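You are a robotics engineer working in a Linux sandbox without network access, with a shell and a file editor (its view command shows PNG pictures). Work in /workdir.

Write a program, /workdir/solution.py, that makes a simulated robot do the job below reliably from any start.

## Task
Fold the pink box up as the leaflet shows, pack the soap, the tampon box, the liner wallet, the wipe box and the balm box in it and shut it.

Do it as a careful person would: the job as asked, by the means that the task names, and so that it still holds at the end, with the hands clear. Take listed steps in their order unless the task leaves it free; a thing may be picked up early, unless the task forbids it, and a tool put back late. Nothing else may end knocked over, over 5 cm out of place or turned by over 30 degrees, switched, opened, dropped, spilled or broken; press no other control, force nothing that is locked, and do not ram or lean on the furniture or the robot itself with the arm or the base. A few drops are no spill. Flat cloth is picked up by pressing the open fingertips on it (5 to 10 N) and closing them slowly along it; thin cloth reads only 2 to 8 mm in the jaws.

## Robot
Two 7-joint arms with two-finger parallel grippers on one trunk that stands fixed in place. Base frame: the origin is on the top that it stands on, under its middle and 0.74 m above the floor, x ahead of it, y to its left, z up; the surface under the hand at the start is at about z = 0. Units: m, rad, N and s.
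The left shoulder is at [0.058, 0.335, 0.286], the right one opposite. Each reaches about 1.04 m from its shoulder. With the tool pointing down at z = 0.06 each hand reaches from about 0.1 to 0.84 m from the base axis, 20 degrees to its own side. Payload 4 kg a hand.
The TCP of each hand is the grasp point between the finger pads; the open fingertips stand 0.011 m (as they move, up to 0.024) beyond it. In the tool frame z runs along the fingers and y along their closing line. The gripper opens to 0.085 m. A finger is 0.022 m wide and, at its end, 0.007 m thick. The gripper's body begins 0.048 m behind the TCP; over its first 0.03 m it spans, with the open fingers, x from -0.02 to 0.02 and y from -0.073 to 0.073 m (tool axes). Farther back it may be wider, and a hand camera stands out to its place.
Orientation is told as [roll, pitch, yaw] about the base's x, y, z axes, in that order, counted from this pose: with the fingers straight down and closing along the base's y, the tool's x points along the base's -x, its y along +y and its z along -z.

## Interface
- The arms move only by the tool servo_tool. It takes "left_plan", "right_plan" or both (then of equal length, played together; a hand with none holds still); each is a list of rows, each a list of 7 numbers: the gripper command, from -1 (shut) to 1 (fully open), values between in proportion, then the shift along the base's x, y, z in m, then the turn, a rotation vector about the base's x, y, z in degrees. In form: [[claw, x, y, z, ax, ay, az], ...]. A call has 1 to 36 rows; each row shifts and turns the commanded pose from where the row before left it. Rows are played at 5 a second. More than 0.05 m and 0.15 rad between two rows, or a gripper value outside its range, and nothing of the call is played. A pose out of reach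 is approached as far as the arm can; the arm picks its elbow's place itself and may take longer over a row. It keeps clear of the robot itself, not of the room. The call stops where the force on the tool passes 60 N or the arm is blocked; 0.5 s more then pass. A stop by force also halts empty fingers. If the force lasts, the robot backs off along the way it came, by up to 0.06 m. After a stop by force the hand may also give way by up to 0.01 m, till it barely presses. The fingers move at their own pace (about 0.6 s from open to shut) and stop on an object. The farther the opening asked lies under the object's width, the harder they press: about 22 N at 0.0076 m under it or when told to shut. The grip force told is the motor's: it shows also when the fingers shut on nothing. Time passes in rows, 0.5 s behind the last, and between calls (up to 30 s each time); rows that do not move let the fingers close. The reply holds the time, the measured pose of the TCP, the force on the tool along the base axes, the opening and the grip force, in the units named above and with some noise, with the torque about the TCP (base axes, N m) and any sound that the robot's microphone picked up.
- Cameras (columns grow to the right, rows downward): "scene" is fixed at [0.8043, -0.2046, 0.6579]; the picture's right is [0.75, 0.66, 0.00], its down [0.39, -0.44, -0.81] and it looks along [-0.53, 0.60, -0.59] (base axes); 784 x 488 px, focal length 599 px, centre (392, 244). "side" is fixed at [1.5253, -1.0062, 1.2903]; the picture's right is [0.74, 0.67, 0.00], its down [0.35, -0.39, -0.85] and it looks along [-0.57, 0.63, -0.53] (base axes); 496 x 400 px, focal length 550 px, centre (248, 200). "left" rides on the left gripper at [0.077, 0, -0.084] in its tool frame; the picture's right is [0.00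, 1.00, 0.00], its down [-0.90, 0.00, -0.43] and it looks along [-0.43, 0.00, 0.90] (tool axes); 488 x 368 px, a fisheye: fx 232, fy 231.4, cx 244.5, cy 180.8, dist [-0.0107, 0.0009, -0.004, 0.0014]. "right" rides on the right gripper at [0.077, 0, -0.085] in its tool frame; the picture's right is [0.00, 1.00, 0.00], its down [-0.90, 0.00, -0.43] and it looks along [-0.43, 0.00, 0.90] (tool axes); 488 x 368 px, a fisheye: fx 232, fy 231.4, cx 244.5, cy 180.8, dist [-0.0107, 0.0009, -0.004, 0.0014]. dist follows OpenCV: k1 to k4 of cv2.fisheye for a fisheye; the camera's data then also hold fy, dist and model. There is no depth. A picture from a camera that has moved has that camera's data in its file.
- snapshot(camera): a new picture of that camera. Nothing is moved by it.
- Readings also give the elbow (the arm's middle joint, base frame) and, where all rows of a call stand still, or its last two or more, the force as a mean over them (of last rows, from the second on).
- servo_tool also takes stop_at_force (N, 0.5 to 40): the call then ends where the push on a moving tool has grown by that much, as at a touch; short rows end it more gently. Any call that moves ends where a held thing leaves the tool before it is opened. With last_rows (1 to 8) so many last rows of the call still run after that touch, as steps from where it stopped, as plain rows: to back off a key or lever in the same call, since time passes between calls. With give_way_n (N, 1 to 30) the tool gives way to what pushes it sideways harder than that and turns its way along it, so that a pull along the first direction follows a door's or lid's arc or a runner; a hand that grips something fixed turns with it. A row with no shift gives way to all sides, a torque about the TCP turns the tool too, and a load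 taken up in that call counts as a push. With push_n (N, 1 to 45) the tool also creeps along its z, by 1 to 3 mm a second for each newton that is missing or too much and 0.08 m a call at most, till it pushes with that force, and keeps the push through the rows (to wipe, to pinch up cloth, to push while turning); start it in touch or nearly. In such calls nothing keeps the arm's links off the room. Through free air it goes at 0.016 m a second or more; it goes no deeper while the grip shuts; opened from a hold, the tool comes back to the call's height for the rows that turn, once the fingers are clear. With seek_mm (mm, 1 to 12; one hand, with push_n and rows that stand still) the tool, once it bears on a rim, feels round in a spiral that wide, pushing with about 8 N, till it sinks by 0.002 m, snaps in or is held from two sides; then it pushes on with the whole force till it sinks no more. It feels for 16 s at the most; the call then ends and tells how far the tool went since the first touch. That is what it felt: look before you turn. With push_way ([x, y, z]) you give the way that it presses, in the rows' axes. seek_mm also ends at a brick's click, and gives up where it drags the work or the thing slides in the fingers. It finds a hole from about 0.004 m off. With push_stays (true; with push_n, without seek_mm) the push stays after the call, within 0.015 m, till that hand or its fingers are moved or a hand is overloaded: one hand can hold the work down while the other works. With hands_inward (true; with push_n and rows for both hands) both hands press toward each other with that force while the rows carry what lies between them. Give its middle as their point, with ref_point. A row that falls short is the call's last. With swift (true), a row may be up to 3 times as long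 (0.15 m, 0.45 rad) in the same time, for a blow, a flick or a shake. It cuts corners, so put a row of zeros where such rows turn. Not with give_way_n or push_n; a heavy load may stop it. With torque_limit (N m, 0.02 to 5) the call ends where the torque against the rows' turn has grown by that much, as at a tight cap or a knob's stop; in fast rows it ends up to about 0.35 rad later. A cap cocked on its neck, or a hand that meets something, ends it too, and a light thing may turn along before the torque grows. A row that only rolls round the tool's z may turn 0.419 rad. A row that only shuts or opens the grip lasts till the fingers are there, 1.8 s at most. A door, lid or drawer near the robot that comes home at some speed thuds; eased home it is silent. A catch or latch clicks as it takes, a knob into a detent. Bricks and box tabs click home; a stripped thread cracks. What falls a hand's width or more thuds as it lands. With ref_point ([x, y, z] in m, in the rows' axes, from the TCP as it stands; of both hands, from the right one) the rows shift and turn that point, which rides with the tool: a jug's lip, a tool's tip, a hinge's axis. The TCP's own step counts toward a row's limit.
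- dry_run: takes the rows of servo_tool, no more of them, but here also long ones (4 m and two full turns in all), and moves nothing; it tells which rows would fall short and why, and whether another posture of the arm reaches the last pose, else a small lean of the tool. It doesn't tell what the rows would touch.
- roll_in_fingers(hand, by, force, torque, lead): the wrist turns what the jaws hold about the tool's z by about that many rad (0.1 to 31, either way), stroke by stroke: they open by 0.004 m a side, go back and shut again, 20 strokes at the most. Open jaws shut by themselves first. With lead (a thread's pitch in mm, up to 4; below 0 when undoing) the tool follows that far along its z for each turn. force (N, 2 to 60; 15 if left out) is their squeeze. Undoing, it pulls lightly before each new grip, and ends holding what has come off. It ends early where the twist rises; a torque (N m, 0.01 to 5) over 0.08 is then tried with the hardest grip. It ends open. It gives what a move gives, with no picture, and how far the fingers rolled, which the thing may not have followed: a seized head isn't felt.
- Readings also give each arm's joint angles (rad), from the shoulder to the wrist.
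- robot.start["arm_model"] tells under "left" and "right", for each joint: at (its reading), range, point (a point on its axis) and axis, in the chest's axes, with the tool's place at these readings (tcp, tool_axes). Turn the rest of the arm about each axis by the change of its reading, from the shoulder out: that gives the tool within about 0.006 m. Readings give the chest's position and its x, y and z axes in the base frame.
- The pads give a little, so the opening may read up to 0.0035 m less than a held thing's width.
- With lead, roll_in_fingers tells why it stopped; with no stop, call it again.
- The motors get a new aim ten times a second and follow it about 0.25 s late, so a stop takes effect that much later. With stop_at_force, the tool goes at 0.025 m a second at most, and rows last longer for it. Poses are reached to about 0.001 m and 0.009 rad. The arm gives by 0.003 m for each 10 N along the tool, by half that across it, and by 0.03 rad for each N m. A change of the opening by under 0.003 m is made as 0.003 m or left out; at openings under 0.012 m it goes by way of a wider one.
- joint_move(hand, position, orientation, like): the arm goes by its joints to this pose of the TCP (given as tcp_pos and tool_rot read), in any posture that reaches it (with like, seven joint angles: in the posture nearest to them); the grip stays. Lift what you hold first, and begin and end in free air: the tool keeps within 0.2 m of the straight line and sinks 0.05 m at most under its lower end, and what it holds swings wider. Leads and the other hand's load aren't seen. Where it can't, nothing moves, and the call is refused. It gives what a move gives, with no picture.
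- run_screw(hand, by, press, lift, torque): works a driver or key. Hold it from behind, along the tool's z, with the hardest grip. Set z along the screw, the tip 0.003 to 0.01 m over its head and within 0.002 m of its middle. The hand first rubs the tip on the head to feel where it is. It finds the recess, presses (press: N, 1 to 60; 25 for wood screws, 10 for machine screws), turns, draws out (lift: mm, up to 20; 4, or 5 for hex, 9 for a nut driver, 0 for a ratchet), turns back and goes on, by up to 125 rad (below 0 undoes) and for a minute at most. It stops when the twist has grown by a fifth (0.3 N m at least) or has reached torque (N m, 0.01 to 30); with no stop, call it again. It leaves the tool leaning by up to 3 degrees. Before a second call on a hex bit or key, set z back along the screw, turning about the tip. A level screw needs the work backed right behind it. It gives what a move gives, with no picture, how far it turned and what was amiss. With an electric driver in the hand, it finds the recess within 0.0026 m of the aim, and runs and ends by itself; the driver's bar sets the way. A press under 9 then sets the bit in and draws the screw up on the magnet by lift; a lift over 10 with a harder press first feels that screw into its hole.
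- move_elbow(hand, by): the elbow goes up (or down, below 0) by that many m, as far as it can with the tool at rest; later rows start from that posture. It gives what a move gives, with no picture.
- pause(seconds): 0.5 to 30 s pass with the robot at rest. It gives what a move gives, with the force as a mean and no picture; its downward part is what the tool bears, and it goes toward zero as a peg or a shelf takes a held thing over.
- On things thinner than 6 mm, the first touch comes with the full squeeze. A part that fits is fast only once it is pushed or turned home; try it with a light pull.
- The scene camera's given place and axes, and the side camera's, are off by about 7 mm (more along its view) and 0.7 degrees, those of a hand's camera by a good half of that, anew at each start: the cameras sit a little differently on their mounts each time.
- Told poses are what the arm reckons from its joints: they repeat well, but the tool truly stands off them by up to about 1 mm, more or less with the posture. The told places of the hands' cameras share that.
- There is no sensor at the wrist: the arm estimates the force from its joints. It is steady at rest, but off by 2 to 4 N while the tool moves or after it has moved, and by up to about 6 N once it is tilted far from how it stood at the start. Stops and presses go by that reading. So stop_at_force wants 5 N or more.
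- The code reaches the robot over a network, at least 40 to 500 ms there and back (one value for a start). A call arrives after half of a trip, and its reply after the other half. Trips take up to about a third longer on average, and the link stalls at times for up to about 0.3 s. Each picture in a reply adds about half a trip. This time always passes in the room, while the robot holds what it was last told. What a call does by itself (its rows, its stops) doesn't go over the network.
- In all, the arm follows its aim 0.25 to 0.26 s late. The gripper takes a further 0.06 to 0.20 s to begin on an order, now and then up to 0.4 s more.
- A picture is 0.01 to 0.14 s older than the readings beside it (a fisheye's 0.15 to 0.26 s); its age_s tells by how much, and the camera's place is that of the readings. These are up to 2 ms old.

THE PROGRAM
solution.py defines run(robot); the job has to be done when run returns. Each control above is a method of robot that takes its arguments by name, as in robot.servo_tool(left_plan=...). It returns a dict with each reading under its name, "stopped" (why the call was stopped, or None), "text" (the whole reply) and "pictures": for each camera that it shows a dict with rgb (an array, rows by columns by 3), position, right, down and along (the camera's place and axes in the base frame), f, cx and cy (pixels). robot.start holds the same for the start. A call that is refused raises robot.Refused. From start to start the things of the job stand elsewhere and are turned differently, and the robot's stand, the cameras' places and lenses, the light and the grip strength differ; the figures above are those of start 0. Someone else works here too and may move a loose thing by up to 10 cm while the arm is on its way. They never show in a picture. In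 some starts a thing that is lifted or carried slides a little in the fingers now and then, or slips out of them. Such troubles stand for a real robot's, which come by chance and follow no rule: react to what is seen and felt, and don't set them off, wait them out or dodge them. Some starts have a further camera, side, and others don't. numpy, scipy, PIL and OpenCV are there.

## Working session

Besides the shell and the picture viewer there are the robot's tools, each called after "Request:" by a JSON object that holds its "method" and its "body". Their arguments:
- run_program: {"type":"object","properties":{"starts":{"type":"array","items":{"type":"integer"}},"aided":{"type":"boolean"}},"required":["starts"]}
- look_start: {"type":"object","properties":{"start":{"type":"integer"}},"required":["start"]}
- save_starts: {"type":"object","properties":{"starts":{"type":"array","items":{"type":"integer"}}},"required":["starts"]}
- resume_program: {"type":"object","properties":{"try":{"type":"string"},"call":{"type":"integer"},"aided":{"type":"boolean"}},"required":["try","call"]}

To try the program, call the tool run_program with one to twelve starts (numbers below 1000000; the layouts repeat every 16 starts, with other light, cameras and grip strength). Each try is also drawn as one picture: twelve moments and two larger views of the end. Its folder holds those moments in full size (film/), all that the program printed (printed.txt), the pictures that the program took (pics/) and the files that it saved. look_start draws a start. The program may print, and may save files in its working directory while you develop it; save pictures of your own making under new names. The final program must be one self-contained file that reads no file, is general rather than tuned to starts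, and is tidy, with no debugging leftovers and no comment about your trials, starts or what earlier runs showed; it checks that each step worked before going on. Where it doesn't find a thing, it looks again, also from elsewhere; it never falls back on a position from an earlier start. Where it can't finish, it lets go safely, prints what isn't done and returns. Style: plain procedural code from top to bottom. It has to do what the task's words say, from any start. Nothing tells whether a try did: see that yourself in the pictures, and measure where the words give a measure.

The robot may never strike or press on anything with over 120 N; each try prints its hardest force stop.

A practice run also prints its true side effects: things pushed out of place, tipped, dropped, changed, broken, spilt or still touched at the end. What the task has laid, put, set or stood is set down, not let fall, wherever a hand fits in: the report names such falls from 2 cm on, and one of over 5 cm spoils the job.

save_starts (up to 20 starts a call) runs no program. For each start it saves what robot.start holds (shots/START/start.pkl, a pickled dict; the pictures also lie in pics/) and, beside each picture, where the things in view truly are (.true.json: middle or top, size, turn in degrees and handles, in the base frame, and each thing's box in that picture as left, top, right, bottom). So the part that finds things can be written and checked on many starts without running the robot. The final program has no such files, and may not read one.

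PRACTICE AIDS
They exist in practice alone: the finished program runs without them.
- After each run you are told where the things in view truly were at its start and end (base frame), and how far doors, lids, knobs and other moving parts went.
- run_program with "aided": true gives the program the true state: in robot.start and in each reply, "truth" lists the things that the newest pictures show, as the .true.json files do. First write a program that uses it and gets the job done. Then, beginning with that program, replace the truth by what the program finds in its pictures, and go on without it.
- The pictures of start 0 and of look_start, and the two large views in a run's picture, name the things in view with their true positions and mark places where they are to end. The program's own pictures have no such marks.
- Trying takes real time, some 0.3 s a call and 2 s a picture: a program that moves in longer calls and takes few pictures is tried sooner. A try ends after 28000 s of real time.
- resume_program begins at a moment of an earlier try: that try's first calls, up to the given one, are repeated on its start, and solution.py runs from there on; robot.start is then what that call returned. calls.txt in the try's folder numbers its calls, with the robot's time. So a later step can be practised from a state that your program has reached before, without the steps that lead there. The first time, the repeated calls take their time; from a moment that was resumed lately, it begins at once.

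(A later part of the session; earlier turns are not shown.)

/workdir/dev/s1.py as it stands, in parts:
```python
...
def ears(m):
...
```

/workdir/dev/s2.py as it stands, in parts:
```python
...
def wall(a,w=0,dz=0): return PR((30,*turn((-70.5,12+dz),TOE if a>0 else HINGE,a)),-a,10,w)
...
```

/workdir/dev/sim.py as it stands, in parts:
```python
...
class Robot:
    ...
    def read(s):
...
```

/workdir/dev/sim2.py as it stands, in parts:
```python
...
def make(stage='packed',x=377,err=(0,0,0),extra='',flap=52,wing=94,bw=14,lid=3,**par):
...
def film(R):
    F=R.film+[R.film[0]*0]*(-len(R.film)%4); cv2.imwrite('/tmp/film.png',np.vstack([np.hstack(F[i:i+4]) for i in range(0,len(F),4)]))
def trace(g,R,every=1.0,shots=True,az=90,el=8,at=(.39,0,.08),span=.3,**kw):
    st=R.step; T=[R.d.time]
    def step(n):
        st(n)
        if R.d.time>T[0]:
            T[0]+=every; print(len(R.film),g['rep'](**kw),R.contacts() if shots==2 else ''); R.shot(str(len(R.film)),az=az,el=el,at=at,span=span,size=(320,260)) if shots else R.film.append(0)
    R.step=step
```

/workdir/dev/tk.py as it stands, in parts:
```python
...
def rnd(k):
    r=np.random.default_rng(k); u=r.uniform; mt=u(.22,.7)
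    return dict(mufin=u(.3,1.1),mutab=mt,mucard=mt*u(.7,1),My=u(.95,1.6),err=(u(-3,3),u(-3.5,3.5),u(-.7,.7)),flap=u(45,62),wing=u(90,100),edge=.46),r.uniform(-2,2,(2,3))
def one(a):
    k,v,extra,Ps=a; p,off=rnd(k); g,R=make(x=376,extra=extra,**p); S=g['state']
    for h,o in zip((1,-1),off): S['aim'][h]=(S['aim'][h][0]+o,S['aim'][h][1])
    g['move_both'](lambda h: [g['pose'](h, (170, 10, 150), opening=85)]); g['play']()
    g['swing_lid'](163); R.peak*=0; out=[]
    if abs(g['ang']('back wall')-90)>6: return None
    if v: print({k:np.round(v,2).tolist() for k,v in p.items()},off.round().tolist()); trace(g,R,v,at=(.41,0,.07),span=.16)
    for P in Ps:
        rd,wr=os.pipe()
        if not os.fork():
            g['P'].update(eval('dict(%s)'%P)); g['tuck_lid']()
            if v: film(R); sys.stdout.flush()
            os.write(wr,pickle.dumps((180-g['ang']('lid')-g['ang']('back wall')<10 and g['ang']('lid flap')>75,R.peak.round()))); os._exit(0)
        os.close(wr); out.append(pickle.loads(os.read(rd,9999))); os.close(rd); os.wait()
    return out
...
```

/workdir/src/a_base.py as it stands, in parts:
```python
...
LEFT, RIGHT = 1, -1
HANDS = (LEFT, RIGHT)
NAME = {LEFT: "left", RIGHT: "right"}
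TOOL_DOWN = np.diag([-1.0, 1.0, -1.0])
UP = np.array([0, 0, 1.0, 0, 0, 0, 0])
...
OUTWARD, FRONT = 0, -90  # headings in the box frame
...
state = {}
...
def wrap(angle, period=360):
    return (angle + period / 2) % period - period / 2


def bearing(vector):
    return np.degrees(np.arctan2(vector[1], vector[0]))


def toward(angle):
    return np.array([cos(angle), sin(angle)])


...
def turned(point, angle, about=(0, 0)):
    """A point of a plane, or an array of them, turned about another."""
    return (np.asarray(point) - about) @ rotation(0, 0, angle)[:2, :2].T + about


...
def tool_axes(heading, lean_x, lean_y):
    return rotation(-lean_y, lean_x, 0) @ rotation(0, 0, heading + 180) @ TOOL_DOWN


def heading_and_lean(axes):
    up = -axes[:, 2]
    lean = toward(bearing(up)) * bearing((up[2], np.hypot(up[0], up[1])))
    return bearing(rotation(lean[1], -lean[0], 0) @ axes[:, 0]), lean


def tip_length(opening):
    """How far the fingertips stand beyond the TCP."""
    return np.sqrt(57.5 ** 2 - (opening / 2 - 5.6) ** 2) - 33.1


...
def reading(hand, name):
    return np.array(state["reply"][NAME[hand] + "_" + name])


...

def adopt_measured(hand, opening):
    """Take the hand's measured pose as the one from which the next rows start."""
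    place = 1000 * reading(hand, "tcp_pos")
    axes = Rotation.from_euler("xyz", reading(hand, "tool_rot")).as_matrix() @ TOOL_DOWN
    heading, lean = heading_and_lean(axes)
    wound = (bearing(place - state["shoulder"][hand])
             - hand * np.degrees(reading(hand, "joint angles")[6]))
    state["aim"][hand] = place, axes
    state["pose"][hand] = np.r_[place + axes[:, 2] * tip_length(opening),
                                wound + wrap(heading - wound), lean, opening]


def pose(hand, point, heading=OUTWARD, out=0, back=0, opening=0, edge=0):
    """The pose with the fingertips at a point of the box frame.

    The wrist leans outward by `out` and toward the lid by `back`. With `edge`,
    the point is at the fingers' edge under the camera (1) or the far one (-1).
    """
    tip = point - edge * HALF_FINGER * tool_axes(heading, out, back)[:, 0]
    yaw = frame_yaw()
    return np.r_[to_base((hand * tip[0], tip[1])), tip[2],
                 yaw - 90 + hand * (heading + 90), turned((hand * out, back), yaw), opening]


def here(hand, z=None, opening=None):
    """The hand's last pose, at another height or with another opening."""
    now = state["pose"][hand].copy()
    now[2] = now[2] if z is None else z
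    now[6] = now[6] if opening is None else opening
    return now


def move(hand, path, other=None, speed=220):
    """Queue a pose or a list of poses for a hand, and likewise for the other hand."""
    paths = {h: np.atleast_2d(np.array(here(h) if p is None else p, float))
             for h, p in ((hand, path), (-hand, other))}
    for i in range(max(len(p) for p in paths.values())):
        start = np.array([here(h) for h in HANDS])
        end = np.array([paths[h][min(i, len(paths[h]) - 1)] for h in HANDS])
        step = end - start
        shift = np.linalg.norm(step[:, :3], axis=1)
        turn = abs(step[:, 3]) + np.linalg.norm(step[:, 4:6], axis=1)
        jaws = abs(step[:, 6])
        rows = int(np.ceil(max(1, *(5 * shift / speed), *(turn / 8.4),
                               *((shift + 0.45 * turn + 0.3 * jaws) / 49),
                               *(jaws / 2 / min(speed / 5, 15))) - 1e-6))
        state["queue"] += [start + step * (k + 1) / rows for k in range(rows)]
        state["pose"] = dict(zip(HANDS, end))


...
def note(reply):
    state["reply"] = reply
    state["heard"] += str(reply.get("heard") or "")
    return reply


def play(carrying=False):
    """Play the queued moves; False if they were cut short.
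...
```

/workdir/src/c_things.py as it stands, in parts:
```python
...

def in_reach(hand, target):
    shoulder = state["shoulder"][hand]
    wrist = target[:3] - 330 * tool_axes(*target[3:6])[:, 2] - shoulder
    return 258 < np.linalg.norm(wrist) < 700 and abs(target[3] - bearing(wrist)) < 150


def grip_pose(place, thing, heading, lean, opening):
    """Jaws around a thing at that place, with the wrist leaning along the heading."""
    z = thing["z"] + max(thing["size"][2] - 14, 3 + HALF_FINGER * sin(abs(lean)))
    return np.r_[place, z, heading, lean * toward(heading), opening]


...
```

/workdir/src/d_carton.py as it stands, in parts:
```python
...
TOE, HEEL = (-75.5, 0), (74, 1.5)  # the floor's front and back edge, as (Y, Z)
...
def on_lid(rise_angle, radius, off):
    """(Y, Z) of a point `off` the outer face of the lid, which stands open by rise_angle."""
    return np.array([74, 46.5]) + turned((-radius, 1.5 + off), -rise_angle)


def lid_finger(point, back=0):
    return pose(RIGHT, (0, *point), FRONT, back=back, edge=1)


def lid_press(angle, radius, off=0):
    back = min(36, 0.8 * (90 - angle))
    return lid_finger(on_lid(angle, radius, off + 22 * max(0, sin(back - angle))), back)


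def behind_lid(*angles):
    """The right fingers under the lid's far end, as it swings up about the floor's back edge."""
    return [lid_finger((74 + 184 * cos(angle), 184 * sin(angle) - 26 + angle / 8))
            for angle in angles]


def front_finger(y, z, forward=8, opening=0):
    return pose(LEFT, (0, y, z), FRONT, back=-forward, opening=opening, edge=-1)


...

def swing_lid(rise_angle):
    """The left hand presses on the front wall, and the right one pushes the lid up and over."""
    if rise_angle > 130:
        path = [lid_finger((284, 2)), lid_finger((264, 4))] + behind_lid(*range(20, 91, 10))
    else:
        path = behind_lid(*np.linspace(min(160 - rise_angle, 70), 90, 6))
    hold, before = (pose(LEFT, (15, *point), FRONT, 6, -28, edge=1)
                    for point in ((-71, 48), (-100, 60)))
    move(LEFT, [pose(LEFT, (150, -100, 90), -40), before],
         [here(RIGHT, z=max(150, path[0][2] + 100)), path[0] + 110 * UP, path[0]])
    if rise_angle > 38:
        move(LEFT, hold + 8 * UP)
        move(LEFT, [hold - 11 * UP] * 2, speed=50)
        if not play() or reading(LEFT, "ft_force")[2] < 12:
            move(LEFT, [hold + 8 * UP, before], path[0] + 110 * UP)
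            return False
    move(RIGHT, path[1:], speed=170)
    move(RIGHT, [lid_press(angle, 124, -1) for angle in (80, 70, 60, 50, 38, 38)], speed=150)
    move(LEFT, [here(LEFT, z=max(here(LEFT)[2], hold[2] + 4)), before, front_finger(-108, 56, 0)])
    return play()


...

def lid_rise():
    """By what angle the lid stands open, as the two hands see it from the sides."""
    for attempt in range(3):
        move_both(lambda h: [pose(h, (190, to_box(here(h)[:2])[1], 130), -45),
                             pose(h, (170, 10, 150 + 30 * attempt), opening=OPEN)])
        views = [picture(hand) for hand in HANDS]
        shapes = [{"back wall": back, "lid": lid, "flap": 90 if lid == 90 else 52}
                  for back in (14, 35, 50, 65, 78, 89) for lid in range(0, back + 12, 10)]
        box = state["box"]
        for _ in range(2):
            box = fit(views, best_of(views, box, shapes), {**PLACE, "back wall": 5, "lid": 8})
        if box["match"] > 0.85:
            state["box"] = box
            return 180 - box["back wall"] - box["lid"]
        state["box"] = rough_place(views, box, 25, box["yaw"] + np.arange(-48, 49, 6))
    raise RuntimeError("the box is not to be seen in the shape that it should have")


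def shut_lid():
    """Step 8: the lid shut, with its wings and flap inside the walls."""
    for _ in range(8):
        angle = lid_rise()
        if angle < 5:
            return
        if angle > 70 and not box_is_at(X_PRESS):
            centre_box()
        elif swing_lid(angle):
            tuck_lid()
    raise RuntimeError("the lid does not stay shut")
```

View /tmp/film.png

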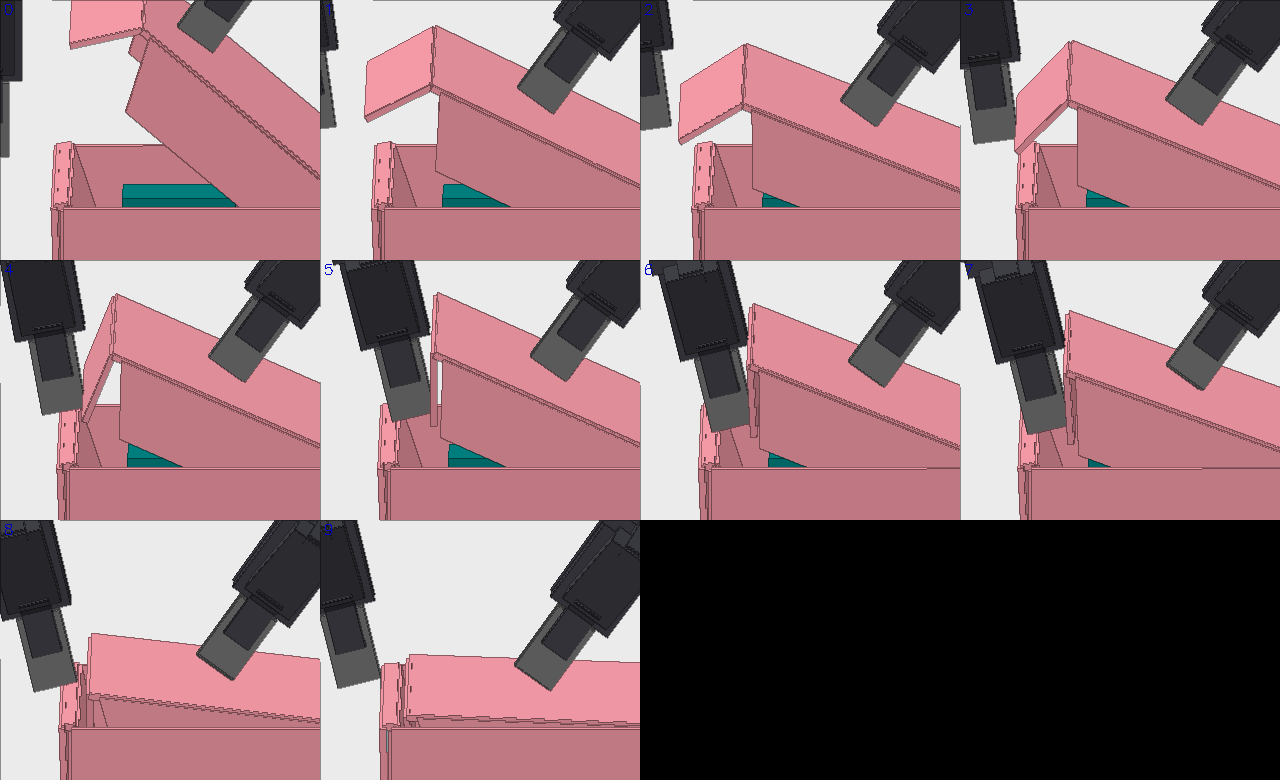

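```bash
cd /workdir && python3 - <<'E'
p='src/a_base.py'; s=open(p).read()
a=s.index('def adopt_measured'); b=s.index('def pose(')
s=s[:a]+'''def push_on(hand):
    return np.linalg.norm(reading(hand, "ft_force"))


def measured(hand):
    axes = Rotation.from_euler("xyz", reading(hand, "tool_rot")).as_matrix() @ TOOL_DOWN
    return 1000 * reading(hand, "tcp_pos"), axes


def adopt_measured(hand, opening):
    """Take the hand's measured pose as the one from which the next rows start."""
    place, axes = measured(hand)
    heading, lean = heading_and_lean(axes)
    wound = (bearing(place - state["shoulder"][hand])
             - hand * np.degrees(reading(hand, "joint angles")[6]))
    state["aim"][hand] = place, axes
    state["pose"][hand] = np.r_[place + axes[:, 2] * tip_length(opening),
                                wound + wrap(heading - wound), lean, opening]


def wrist_of(hand, target):
    """Where the wrist is at a pose, seen from the shoulder."""
    return target[:3] - 330 * tool_axes(*target[3:6])[:, 2] - state["shoulder"][hand]


def in_reach(hand, target):
    wrist = wrist_of(hand, target)
    return 262 < np.linalg.norm(wrist) < 700 and abs(target[3] - bearing(wrist)) < 150


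'''+s[b:]
s=s.replace('''def move(hand, path''','''def drawn_back(target, by):
    """The pose that lies so far back along the fingers."""
    return target - np.r_[by * tool_axes(*target[3:6])[:, 2], 0, 0, 0, 0]


def move(hand, path''')
s=s.rstrip('\n')+'''


def press(hand, target, force):
    """Press down at a pose with about that force; False if nothing bears the hand there."""
    depth = force / 5
    for _ in range(3):
        move(hand, target - depth * UP, speed=50)
        if not play():
            return False
        missing = force - reading(hand, "ft_force")[2]
        if missing < 4 or missing > force - 4:
            break
        depth += missing / 2.5
    return missing < force / 3


def settle():
    """Raise the elbow of each free hand if it has swung aside, and trim that hand's aim."""
    if max(push_on(hand) for hand in HANDS) > 8:
        return
    for hand in HANDS:
        across = toward(bearing(wrist_of(hand, here(hand))) + 90)
        if abs((1000 * reading(hand, "elbow") - state["shoulder"][hand])[:2] @ across) > 110:
            note(state["robot"].move_elbow(hand=NAME[hand], by=0.2))
        place, axes = measured(hand)
        state["aim"][hand] = 0.6 * place + 0.4 * state["aim"][hand][0], axes


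'''
s=s.replace('''    state["reply"] = reply
''','''    state["reply"] = {**state["reply"], **reply}
''')
open(p,'w').write(s)

p='src/c_things.py'; s=open(p).read()
a=s.index('def in_reach'); b=s.index('def grip_pose'); s=s[:a]+s[b:]
open(p,'w').write(s)

p='src/d_carton.py'; s=open(p).read()
a=s.index('def swing_lid'); b=s.index('def lid_rise')
s=s[:a]+'''def lid_path(rise_angle):
    """The right hand's way of pushing the lid up and over.

    The back wall has to be upright before the lid comes down, or the wings
    land on the ears. So a lid whose crease is already bent is pushed at its foot.
    """
    if rise_angle < 36:
        return [lid_press(38, 124)] * 2
    if state["box"]["lid"] > 30:
        points = [(135, 32), (100, 32), (75, 41)] + [on_lid(40, r, -2) for r in (3, 30, 70)]
        return [lid_finger(point, 28) for point in points] + [lid_press(36, 110, -1)]
    if rise_angle > 140:
        path = [lid_finger((284, 2)), lid_finger((264, 4))] + behind_lid(*range(20, 91, 10))
    else:
        path = behind_lid(*np.linspace(min(160 - rise_angle, 70), 90, 6))
    return path + [lid_press(angle, 124, -1) for angle in (80, 70, 60, 50, 38)]


def swing_lid(rise_angle):
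    """The left hand presses on the front wall, while the right one brings the lid over."""
    path = lid_path(rise_angle)
    hold, before = (pose(LEFT, (15, *point), FRONT, 6, -28, edge=1)
                    for point in ((-70, 48), (-100, 60)))
    move(LEFT, [pose(LEFT, (150, -100, 90), -40), before],
         [here(RIGHT, z=max(150, path[0][2] + 100)),
          path[0] + (0, -170, 110, 0, 0, 0, 0), path[0] + 110 * UP, path[0]])
    if rise_angle >= 36:
        move(LEFT, hold + 8 * UP)
        if not press(LEFT, hold - 3 * UP, 20):
            move(LEFT, [hold + 8 * UP, before], path[0] + 110 * UP)
            return False
    move(RIGHT, path[1:] + path[-1:], speed=150)
    move(LEFT, [here(LEFT, z=max(here(LEFT)[2], hold[2] + 4)), before, front_finger(-108, 64)])
    return play()


def tuck_lid():
    """Bring the lid down, while the left hand bends its flap in and guides it behind the wall."""
    move(RIGHT, [lid_press(28, 118, -1), lid_press(26, 90, -1)] + [lid_press(20, 90, -1)] * 2,
         front_finger(-104, 72))
    move(LEFT, [front_finger(-90, 72), front_finger(-74, 64)], speed=50)
    for y, z, angle in ((-47, 60, 20), (-47, 56, 10), (-57, 55, 7), (-80, 57, 3)):
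        move(LEFT, [front_finger(y, z, 14)] * 2, lid_press(angle, 90, -1), speed=40)
    move(LEFT, front_finger(-130, 70, 14))
    move(RIGHT, [lid_press(2, 112, -1)] + [lid_press(-2, 112, -1)] * 3, speed=60)
    play()


def leave_lid():
    """Take the hands away so that a lid which has not caught opens gently."""
    move(RIGHT, [lid_press(45, 90, 5), lid_press(90, 90, 30)] + behind_lid(45),
         [front_finger(-130, 70, 14), pose(LEFT, (90, -130, 80), -40)])


'''+s[b:]
s=s.replace('''        elif swing_lid(angle):
            tuck_lid()
''','''        elif swing_lid(angle):
            tuck_lid()
            leave_lid()
''')
s=s.replace("def front_finger(y, z, forward=8, opening=0):\n    return pose(LEFT, (0, y, z), FRONT, back=-forward, opening=opening, edge=-1)","def front_finger(y, z, forward=8):\n    return pose(LEFT, (0, y, z), FRONT, back=-forward, edge=-1)")
open(p,'w').write(s)
s=open('dev/tk.py').read()
s=s.replace("g,R=make(x=376,extra=extra,**p)","H=int(os.environ.get('HALF',0)); g,R=make(x=376,extra=extra,**p,**(dict(bw=51,lid=51) if H else {}))").replace("g['swing_lid'](163); R.peak*=0","R.peak*=0\n    if v and H: trace(g,R,v,at=(.33,0,.1),span=.34)\n    g['swing_lid'](78 if H else 163)").replace("if abs(g['ang']('back wall')-90)>6: return None","if v and H: film(R); return").replace("g['tuck_lid']()","g['tuck_lid'](); g['leave_lid'](); g['play']()").replace("<10 and","<4 and")
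open('dev/tk.py','w').write(s)
E
echo "P={}" > /tmp/v0.py; time python3 dev/tk.py /tmp/v0.py 50; HALF=1 python3 dev/tk.py /tmp/v0.py 30
```

```text
swing failed []
 | fails 10 [(1,1.1,0.5),(5,0.9,0.6),(8,1.1,0.4),(13,1.0,0.6),(20,0.7,0.4),(22,0.5,0.4),(25,0.3,0.3)] peak [ 19.  26. 113.] [ 40.  50. 123.]
swing failed []
 | fails 27 [(1,1.1,0.5),(2,0.5,0.3),(3,0.5,0.3),(4,0.7,0.7),(5,0.9,0.6),(6,0.6,0.5),(7,1.0,0.5)] peak [33. 38. 97.] [ 60.  63. 149.]
real	1m25.107s
user	2m47.463s
sys	0m0.553s
```

```bash
cd /workdir && python3 dev/tk.py /tmp/v0.py -20 0.7 | cut -c1-200 | grep -v mufin; python3 dev/tk.py /tmp/v0.py -5 0.7 | cut -c1-200| grep -v mufin;  HALF=1 python3 dev/tk.py /tmp/v0.py -4 0.6 | cut -c1-200| grep -v mufin | tail -16
```

```text
0 box(2 -3 y0 t0) l(1 0 -2) r(1 3 6) BW=90 LID=50 FL=64 
1 box(2 -3 y0 t0) l(1 -1 -1) r(0 -2 7) BW=90 LID=66 FL=64 
2 box(2 -2 y0 t0) l(0 -10 5) r(0 -1 5) BW=90 LID=67 FL=64 
3 box(2 -2 y0 t0) l(0 -13 0) r(0 4 9) BW=87 LID=68 FL=93 
4 box(2 -2 y0 t0) l(0 -8 -2) r(0 8 21) BW=87 LID=69 FL=114 
5 box(2 -2 y0 t0) l(0 -1 -6) r(0 7 20) BW=88 LID=76 FL=115 
6 box(2 -2 y0 t0) l(0 8 -2) r(0 4 11) BW=88 LID=82 FL=97 
7 box(2 -2 y0 t0) l(1 27 -8) r(0 3 6) BW=89 LID=85 FL=97 
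8 box(2 -22 y0 t0) l(1 1 -1) r(0 6 12) BW=89 LID=89 FL=97 
9 box(2 -23 y0 t0) l(0 1 0) r(0 3 5) BW=89 LID=91 FL=95 
10 box(2 -26 y0 t0) l(-11 -2 -2) r(-1 -15 -8) BW=71 LID=52 FL=72 
11 box(2 -29 y0 t0) l(-14 -3 -3) r(-1 -12 -5) BW=52 LID=52 FL=71 
12 box(2 -29 y0 t0) l(-14 -3 -3) r(-1 -12 -5) BW=51 LID=51 FL=71 
13 box(2 -29 y0 t0) l(-1 -1 -1) r(-1 -18 4) BW=51 LID=51 FL=70 
[(np.False_, array([ 20.,  29., 115., 404.]))]
0 box(17 -179 y13 t118) l(1 0 -2) r(0 1 4) BW=14 LID=3 FL=42 
1 box(-9 -299 y3 t133) l(1 -1 -1) r(0 -1 3) BW=14 LID=3 FL=42 
2 box(-46 -476 y-41 t110) l(0 -10 5) r(0 -1 1) BW=15 LID=4 FL=43 
3 box(-77 -678 y-77 t88) l(0 -8 2) r(0 0 0) BW=15 LID=4 FL=44 
4 box(-104 -880 y-97 t79) l(0 -1 3) r(0 3 6) BW=15 LID=4 FL=44 
5 box(-128 -1085 y-115 t90) l(0 6 1) r(0 1 3) BW=15 LID=4 FL=45 
6 box(-149 -1292 y-143 t113) l(0 9 -1) r(0 1 3) BW=15 LID=4 FL=45 
7 box(-170 -1496 y-175 t134) l(0 27 -8) r(0 1 1) BW=15 LID=4 FL=45 
8 box(-191 -1687 y-197 t137) l(0 1 -1) r(0 4 7) BW=15 LID=4 FL=45 
9 box(-212 -1860 y-212 t118) l(0 1 0) r(0 1 1) BW=15 LID=4 FL=46 
10 box(-234 -2016 y-223 t91) l(-11 -2 -2) r(0 -16 -9) BW=15 LID=4 FL=46 
11 box(-254 -2165 y-233 t67) l(-14 -3 -3) r(0 -12 -5) BW=15 LID=4 FL=46 
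12 box(-275 -2316 y-241 t57) l(-14 -3 -3) r(0 -12 -5) BW=15 LID=4 FL=46 
13 box(-297 -2479 y-248 t70) l(-1 -1 -1) r(-1 -18 4) BW=15 LID=4 FL=46 
[(np.False_, array([  16.,    5.,   63., 2926.]))]
2 box(1 1 y0 t0) l(10 6 4) r(0 -10 -2) BW=51 LID=51 FL=48 
3 box(1 1 y0 t0) l(11 1 3) r(0 -12 -1) BW=51 LID=52 FL=48 
4 box(1 1 y0 t0) l(11 1 3) r(0 -12 -1) BW=51 LID=52 FL=48 
5 box(1 1 y0 t0) l(11 1 3) r(1 -12 1) BW=51 LID=52 FL=48 
6 box(1 1 y0 t0) l(11 1 3) r(1 -12 2) BW=51 LID=52 FL=48 
7 box(1 1 y0 t0) l(3 1 1) r(-40 -3 1) BW=51 LID=52 FL=48 
8 box(1 1 y0 t0) l(1 0 1) r(-50 -1 1) BW=51 LID=52 FL=48 
9 box(1 1 y0 t0) l(1 0 0) r(-1 -1 42) BW=51 LID=52 FL=48 
10 box(1 1 y0 t0) l(1 -3 16) r(-1 0 1) BW=51 LID=52 FL=48 
11 box(1 1 y0 t0) l(1 -2 16) r(-1 17 0) BW=51 LID=52 FL=48 
12 box(1 1 y0 t2) l(1 -2 16) r(-1 15 -12) BW=86 LID=50 FL=48 
13 box(-4 -29 y4 t0) l(1 -8 5) r(-2 32 -13) BW=77 LID=50 FL=55 
14 box(1 -74 y12 t0) l(1 -6 0) r(-2 11 -3) BW=64 LID=51 FL=84 
15 box(1 -76 y12 t0) l(6 12 -2) r(-1 1 0) BW=62 LID=55 FL=56 
16 box(1 -76 y12 t0) l(2 2 0) r(-1 1 0) BW=60 LID=59 FL=56 
None
```

View /tmp/film.png

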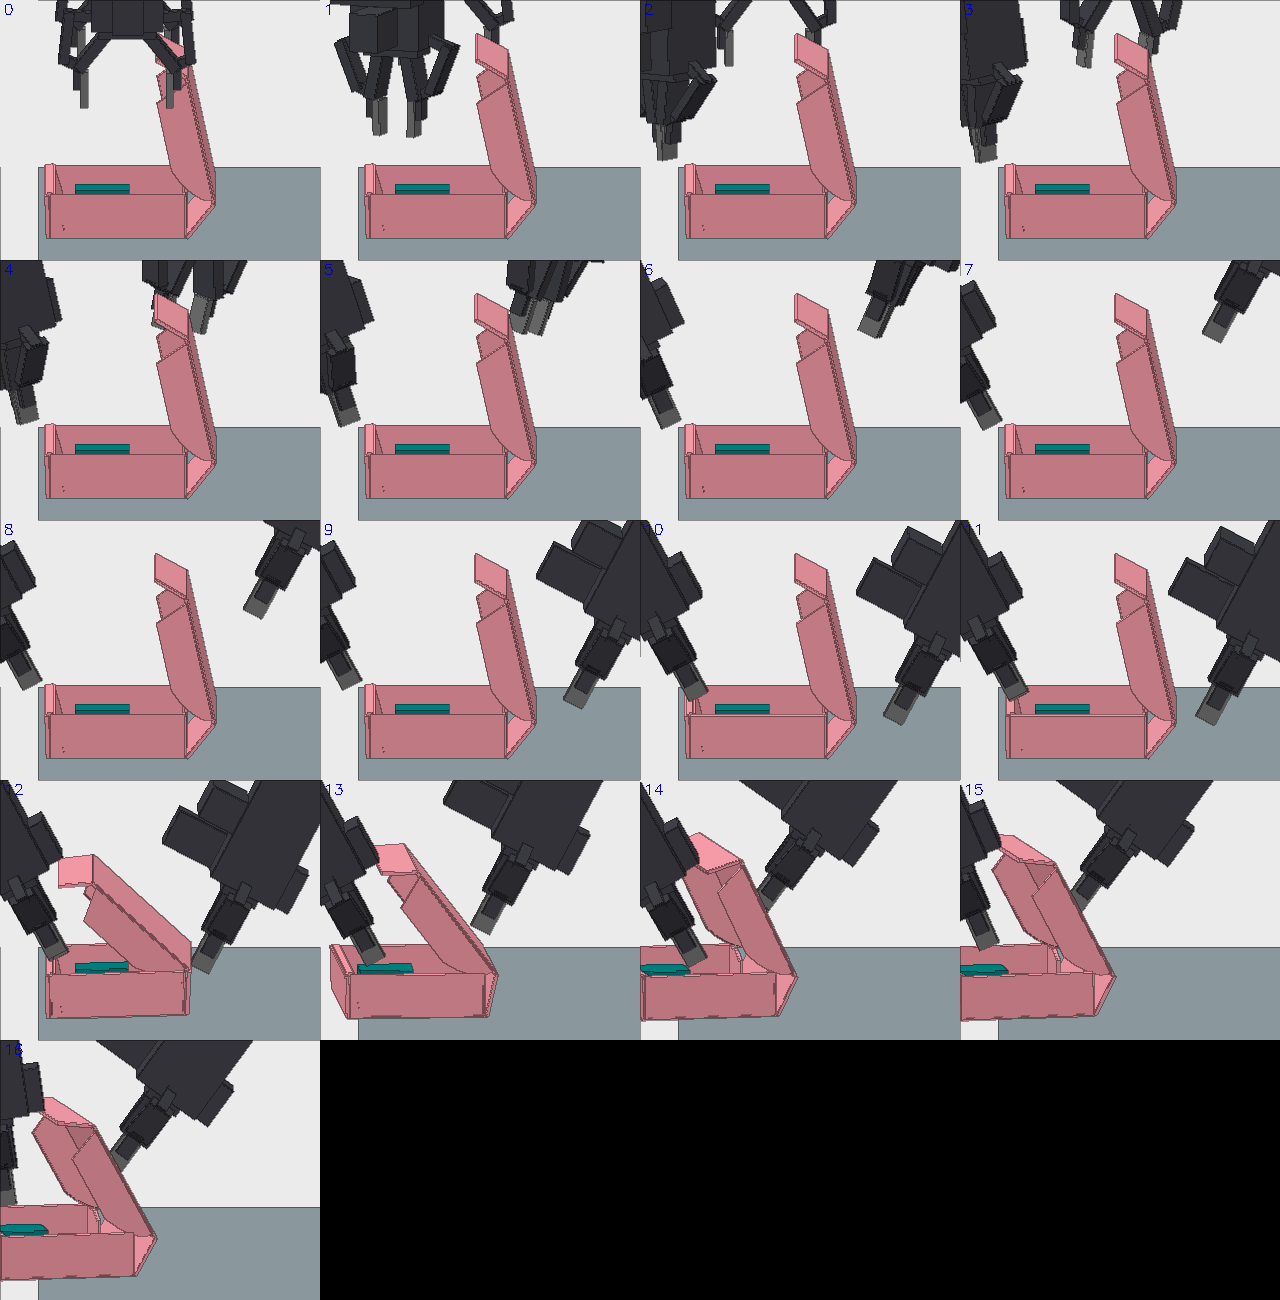

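```bash
cd /workdir && python3 - <<'E'
p='src/d_carton.py'; s=open(p).read()
s=s.replace('''        points = [(135, 32), (100, 32), (75, 41)] + [on_lid(40, r, -2) for r in (3, 30, 70)]
''','''        points = [turned(on_lid(40, 18, -1), -angle, HEEL) for angle in (55, 35, 18, 0)]
        points.append(on_lid(39, 60, -1))
''')
s=s.replace("((-70, 48), (-100, 60))","((-81, 45), (-100, 60))")
s=s.replace("((-47, 60, 20), (-47, 56, 10), (-57, 55, 7), (-80, 57, 3))","((-47, 60, 20), (-47, 57, 10), (-57, 58, 7), (-80, 62, 3))")
open(p,'w').write(s)
s=open('dev/tk.py').read().replace("flap=u(45,62)","flap=u(44,54)").replace("if v and H: trace","if v and SW: trace").replace("if v and H: film(R); return","if v and SW: film(R); return\n    if abs(g['ang']('back wall')-90)>8 or abs(R.d.body('floor').xpos[0]-.376)>.008: return None").replace("def rnd","SW=os.environ.get('SW')\ndef rnd")
open('dev/tk.py','w').write(s)
E
python3 dev/tk.py /tmp/v0.py 50; HALF=1 python3 dev/tk.py /tmp/v0.py 30
```

```text
swing failed [8]
 | fails 2 [(1,1.1,0.5),(34,1.0,0.2)] peak [ 19.  27. 114.] [ 22.  63. 121.]
swing failed []
 | fails 5 [(0,0.5,0.5),(1,1.1,0.5),(9,0.5,0.6),(10,0.5,0.7),(16,0.6,0.5)] peak [ 19.  25. 108.] [ 22.  38. 122.]
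```

```bash
cd /workdir && wc -l src/*.py && cat src/a_base.py
```

```text
  282 src/a_base.py
  315 src/b_vision.py
  326 src/c_things.py
  483 src/d_carton.py
   43 src/e_main.py
 1449 total
"""Fold the letterbox carton, pack the five things in it and shut it.

Lengths are in mm and angles in degrees.

The box frame has its origin under the middle of the carton's floor, with Y
toward the lid. While the carton is worked on, its lid points at the robot, so
that X points to the robot's left.

A hand's pose is [x, y, z, heading, lean x, lean y, opening] in the base frame:
the place of the fingertips, the direction in which the hand's camera stands
out, the direction and angle by which the wrist leans, and the jaws' opening.

A hand is LEFT (1) or RIGHT (-1). Moves in the box frame are written for the
left hand, and are mirrored for the right one.
"""
import re

import cv2
import numpy as np
from scipy import ndimage
from scipy.spatial.transform import Rotation

LEFT, RIGHT = 1, -1
HANDS = (LEFT, RIGHT)
NAME = {LEFT: "left", RIGHT: "right"}
TOOL_DOWN = np.diag([-1.0, 1.0, -1.0])
UP = np.array([0, 0, 1.0, 0, 0, 0, 0])
OPEN = 85
HALF_FINGER = 11
OUTWARD, FRONT = 0, -90  # headings in the box frame

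# Length, width across the jaws and height, in the order of packing.
SIZE = {"soap": (66, 42, 22), "tampon box": (50, 56, 26),
        "liner wallet": (70, 50, 18), "wipe box": (66, 44, 20),
        "balm box": (66, 22, 22)}

# Hue, leeway of the hue and least saturation, against the grey of the table.
COLOUR = {"box": (0, 20, 0.18), "soap": (-100, 17, 0.22),
          "tampon box": (178, 13, 0.24), "liner wallet": (64, 20, 0.15),
          "wipe box": (144, 19, 0.14), "balm box": (-44, 16, 0.3)}

# What is known and what has been ordered; filled in by wake_up().
state = {}


# ---------------------------------------------------------------- geometry

def sin(angle):
    return np.sin(np.radians(angle))


def cos(angle):
    return np.cos(np.radians(angle))


def wrap(angle, period=360):
    return (angle + period / 2) % period - period / 2


def bearing(vector):
    return np.degrees(np.arctan2(vector[1], vector[0]))


def toward(angle):
    return np.array([cos(angle), sin(angle)])


def rotation(x, y, z):
    """Matrix of a rotation vector."""
    return cv2.Rodrigues(np.radians([x, y, z]))[0]


def turned(point, angle, about=(0, 0)):
    """A point of a plane, or an array of them, turned about another."""
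    return (np.asarray(point) - about) @ rotation(0, 0, angle)[:2, :2].T + about


def frame_yaw():
    """The box frame's yaw; a carton that lies the wrong way round counts as turned."""
    return 90 + wrap(state["box"]["yaw"] - 90, 180)


def place_of(body):
    return np.array([body["x"], body["y"]])


def to_base(point):
    return turned(point, frame_yaw()) + place_of(state["box"])


def to_box(point):
    return turned(point - place_of(state["box"]), -frame_yaw())


# ------------------------------------------------------------------ motion

def tool_axes(heading, lean_x, lean_y):
    return rotation(-lean_y, lean_x, 0) @ rotation(0, 0, heading + 180) @ TOOL_DOWN


def heading_and_lean(axes):
    up = -axes[:, 2]
    lean = toward(bearing(up)) * bearing((up[2], np.hypot(up[0], up[1])))
    return bearing(rotation(lean[1], -lean[0], 0) @ axes[:, 0]), lean


def tip_length(opening):
    """How far the fingertips stand beyond the TCP."""
    return np.sqrt(57.5 ** 2 - (opening / 2 - 5.6) ** 2) - 33.1


def tcp_of(pose):
    axes = tool_axes(*pose[3:6])
    return pose[:3] - axes[:, 2] * tip_length(pose[6]), axes


def reading(hand, name):
    return np.array(state["reply"][NAME[hand] + "_" + name])


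def gap(hand):
    """The measured opening of the jaws."""
    return 1000 * float(reading(hand, "grip_width"))


def push_on(hand):
    return np.linalg.norm(reading(hand, "ft_force"))


def measured(hand):
    axes = Rotation.from_euler("xyz", reading(hand, "tool_rot")).as_matrix() @ TOOL_DOWN
    return 1000 * reading(hand, "tcp_pos"), axes


def adopt_measured(hand, opening):
    """Take the hand's measured pose as the one from which the next rows start."""
    place, axes = measured(hand)
    heading, lean = heading_and_lean(axes)
    wound = (bearing(place - state["shoulder"][hand])
             - hand * np.degrees(reading(hand, "joint angles")[6]))
    state["aim"][hand] = place, axes
    state["pose"][hand] = np.r_[place + axes[:, 2] * tip_length(opening),
                                wound + wrap(heading - wound), lean, opening]


def wrist_of(hand, target):
    """Where the wrist is at a pose, seen from the shoulder."""
    return target[:3] - 330 * tool_axes(*target[3:6])[:, 2] - state["shoulder"][hand]


def in_reach(hand, target):
    wrist = wrist_of(hand, target)
    return 262 < np.linalg.norm(wrist) < 700 and abs(target[3] - bearing(wrist)) < 150


def pose(hand, point, heading=OUTWARD, out=0, back=0, opening=0, edge=0):
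    """The pose with the fingertips at a point of the box frame.

    The wrist leans outward by `out` and toward the lid by `back`. With `edge`,
    the point is at the fingers' edge under the camera (1) or the far one (-1).
    """
    tip = point - edge * HALF_FINGER * tool_axes(heading, out, back)[:, 0]
    yaw = frame_yaw()
    return np.r_[to_base((hand * tip[0], tip[1])), tip[2],
                 yaw - 90 + hand * (heading + 90), turned((hand * out, back), yaw), opening]


def here(hand, z=None, opening=None):
    """The hand's last pose, at another height or with another opening."""
    now = state["pose"][hand].copy()
    now[2] = now[2] if z is None else z
    now[6] = now[6] if opening is None else opening
    return now


def drawn_back(target, by):
    """The pose that lies so far back along the fingers."""
    return target - np.r_[by * tool_axes(*target[3:6])[:, 2], 0, 0, 0, 0]


def move(hand, path, other=None, speed=220):
    """Queue a pose or a list of poses for a hand, and likewise for the other hand."""
    paths = {h: np.atleast_2d(np.array(here(h) if p is None else p, float))
             for h, p in ((hand, path), (-hand, other))}
    for i in range(max(len(p) for p in paths.values())):
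        start = np.array([here(h) for h in HANDS])
        end = np.array([paths[h][min(i, len(paths[h]) - 1)] for h in HANDS])
        step = end - start
        shift = np.linalg.norm(step[:, :3], axis=1)
        turn = abs(step[:, 3]) + np.linalg.norm(step[:, 4:6], axis=1)
        jaws = abs(step[:, 6])
        rows = int(np.ceil(max(1, *(5 * shift / speed), *(turn / 8.4),
                               *((shift + 0.45 * turn + 0.3 * jaws) / 49),
                               *(jaws / 2 / min(speed / 5, 15))) - 1e-6))
        state["queue"] += [start + step * (k + 1) / rows for k in range(rows)]
        state["pose"] = dict(zip(HANDS, end))


def move_both(path_of, speed=220):
    """Queue a move that the two hands make as mirror images."""
    move(LEFT, path_of(LEFT), path_of(RIGHT), speed)


def rows_for(hand, poses):
    rows = []
    for target in poses:
        (place, axes), (new_place, new_axes) = state["aim"][hand], tcp_of(target)
        state["aim"][hand] = new_place, new_axes
        turn = np.degrees(Rotation.from_matrix(new_axes @ axes.T).as_rotvec())
        claw = np.clip(2 * target[6] / OPEN - 1, -1, 1)
        rows.append(np.r_[claw, (new_place - place) / 1000, turn].tolist())
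    return rows


def note(reply):
    state["reply"] = {**state["reply"], **reply}
    state["heard"] += str(reply.get("heard") or "")
    return reply


def play(carrying=False):
    """Play the queued moves; False if they were cut short.

    Card that springs off the fingers is told as a lost load, so that stop
    counts only while something is being carried.
    """
    queue, state["queue"] = state["queue"], []
    while queue:
        plans = {NAME[h] + "_plan": rows_for(h, [row[i] for row in queue[:36]])
                 for i, h in enumerate(HANDS)}
        reply = note(state["robot"].servo_tool(**plans))
        stop = reply["stopped"] or ""
        if not stop and "hand out of reach" not in reply["text"]:
            queue = queue[36:]
            continue
        row = re.search(r"row (\d+)", stop)
        done = max(0, min(int(row.group(1)) - 2 if row else 35, len(queue) - 1))
        end = dict(state["pose"])
        for h, last in zip(HANDS, queue[done]):
            adopt_measured(h, last[6])
        if carrying or "left the tool" not in stop:
            return False
        move(LEFT, *queue[done])
        queue, state["queue"], state["pose"] = state["queue"] + queue[done + 1:], [], end
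    return True


def wait(seconds):
    note(state["robot"].pause(seconds=seconds))


def rise(z):
    """Queue a move of both hands straight up to at least that height."""
    move_both(lambda h: here(h, z=max(z, here(h)[2])))


def press(hand, target, force):
    """Press down at a pose with about that force; False if nothing bears the hand there."""
    depth = force / 5
    for _ in range(3):
        move(hand, target - depth * UP, speed=50)
        if not play():
            return False
        missing = force - reading(hand, "ft_force")[2]
        if missing < 4 or missing > force - 4:
            break
        depth += missing / 2.5
    return missing < force / 3


def settle():
    """Raise the elbow of each free hand if it has swung aside, and trim that hand's aim."""
    if max(push_on(hand) for hand in HANDS) > 8:
        return
    for hand in HANDS:
        across = toward(bearing(wrist_of(hand, here(hand))) + 90)
        if abs((1000 * reading(hand, "elbow") - state["shoulder"][hand])[:2] @ across) > 110:
            note(state["robot"].move_elbow(hand=NAME[hand], by=0.2))
        place, axes = measured(hand)
        state["aim"][hand] = 0.6 * place + 0.4 * state["aim"][hand][0], axes
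```

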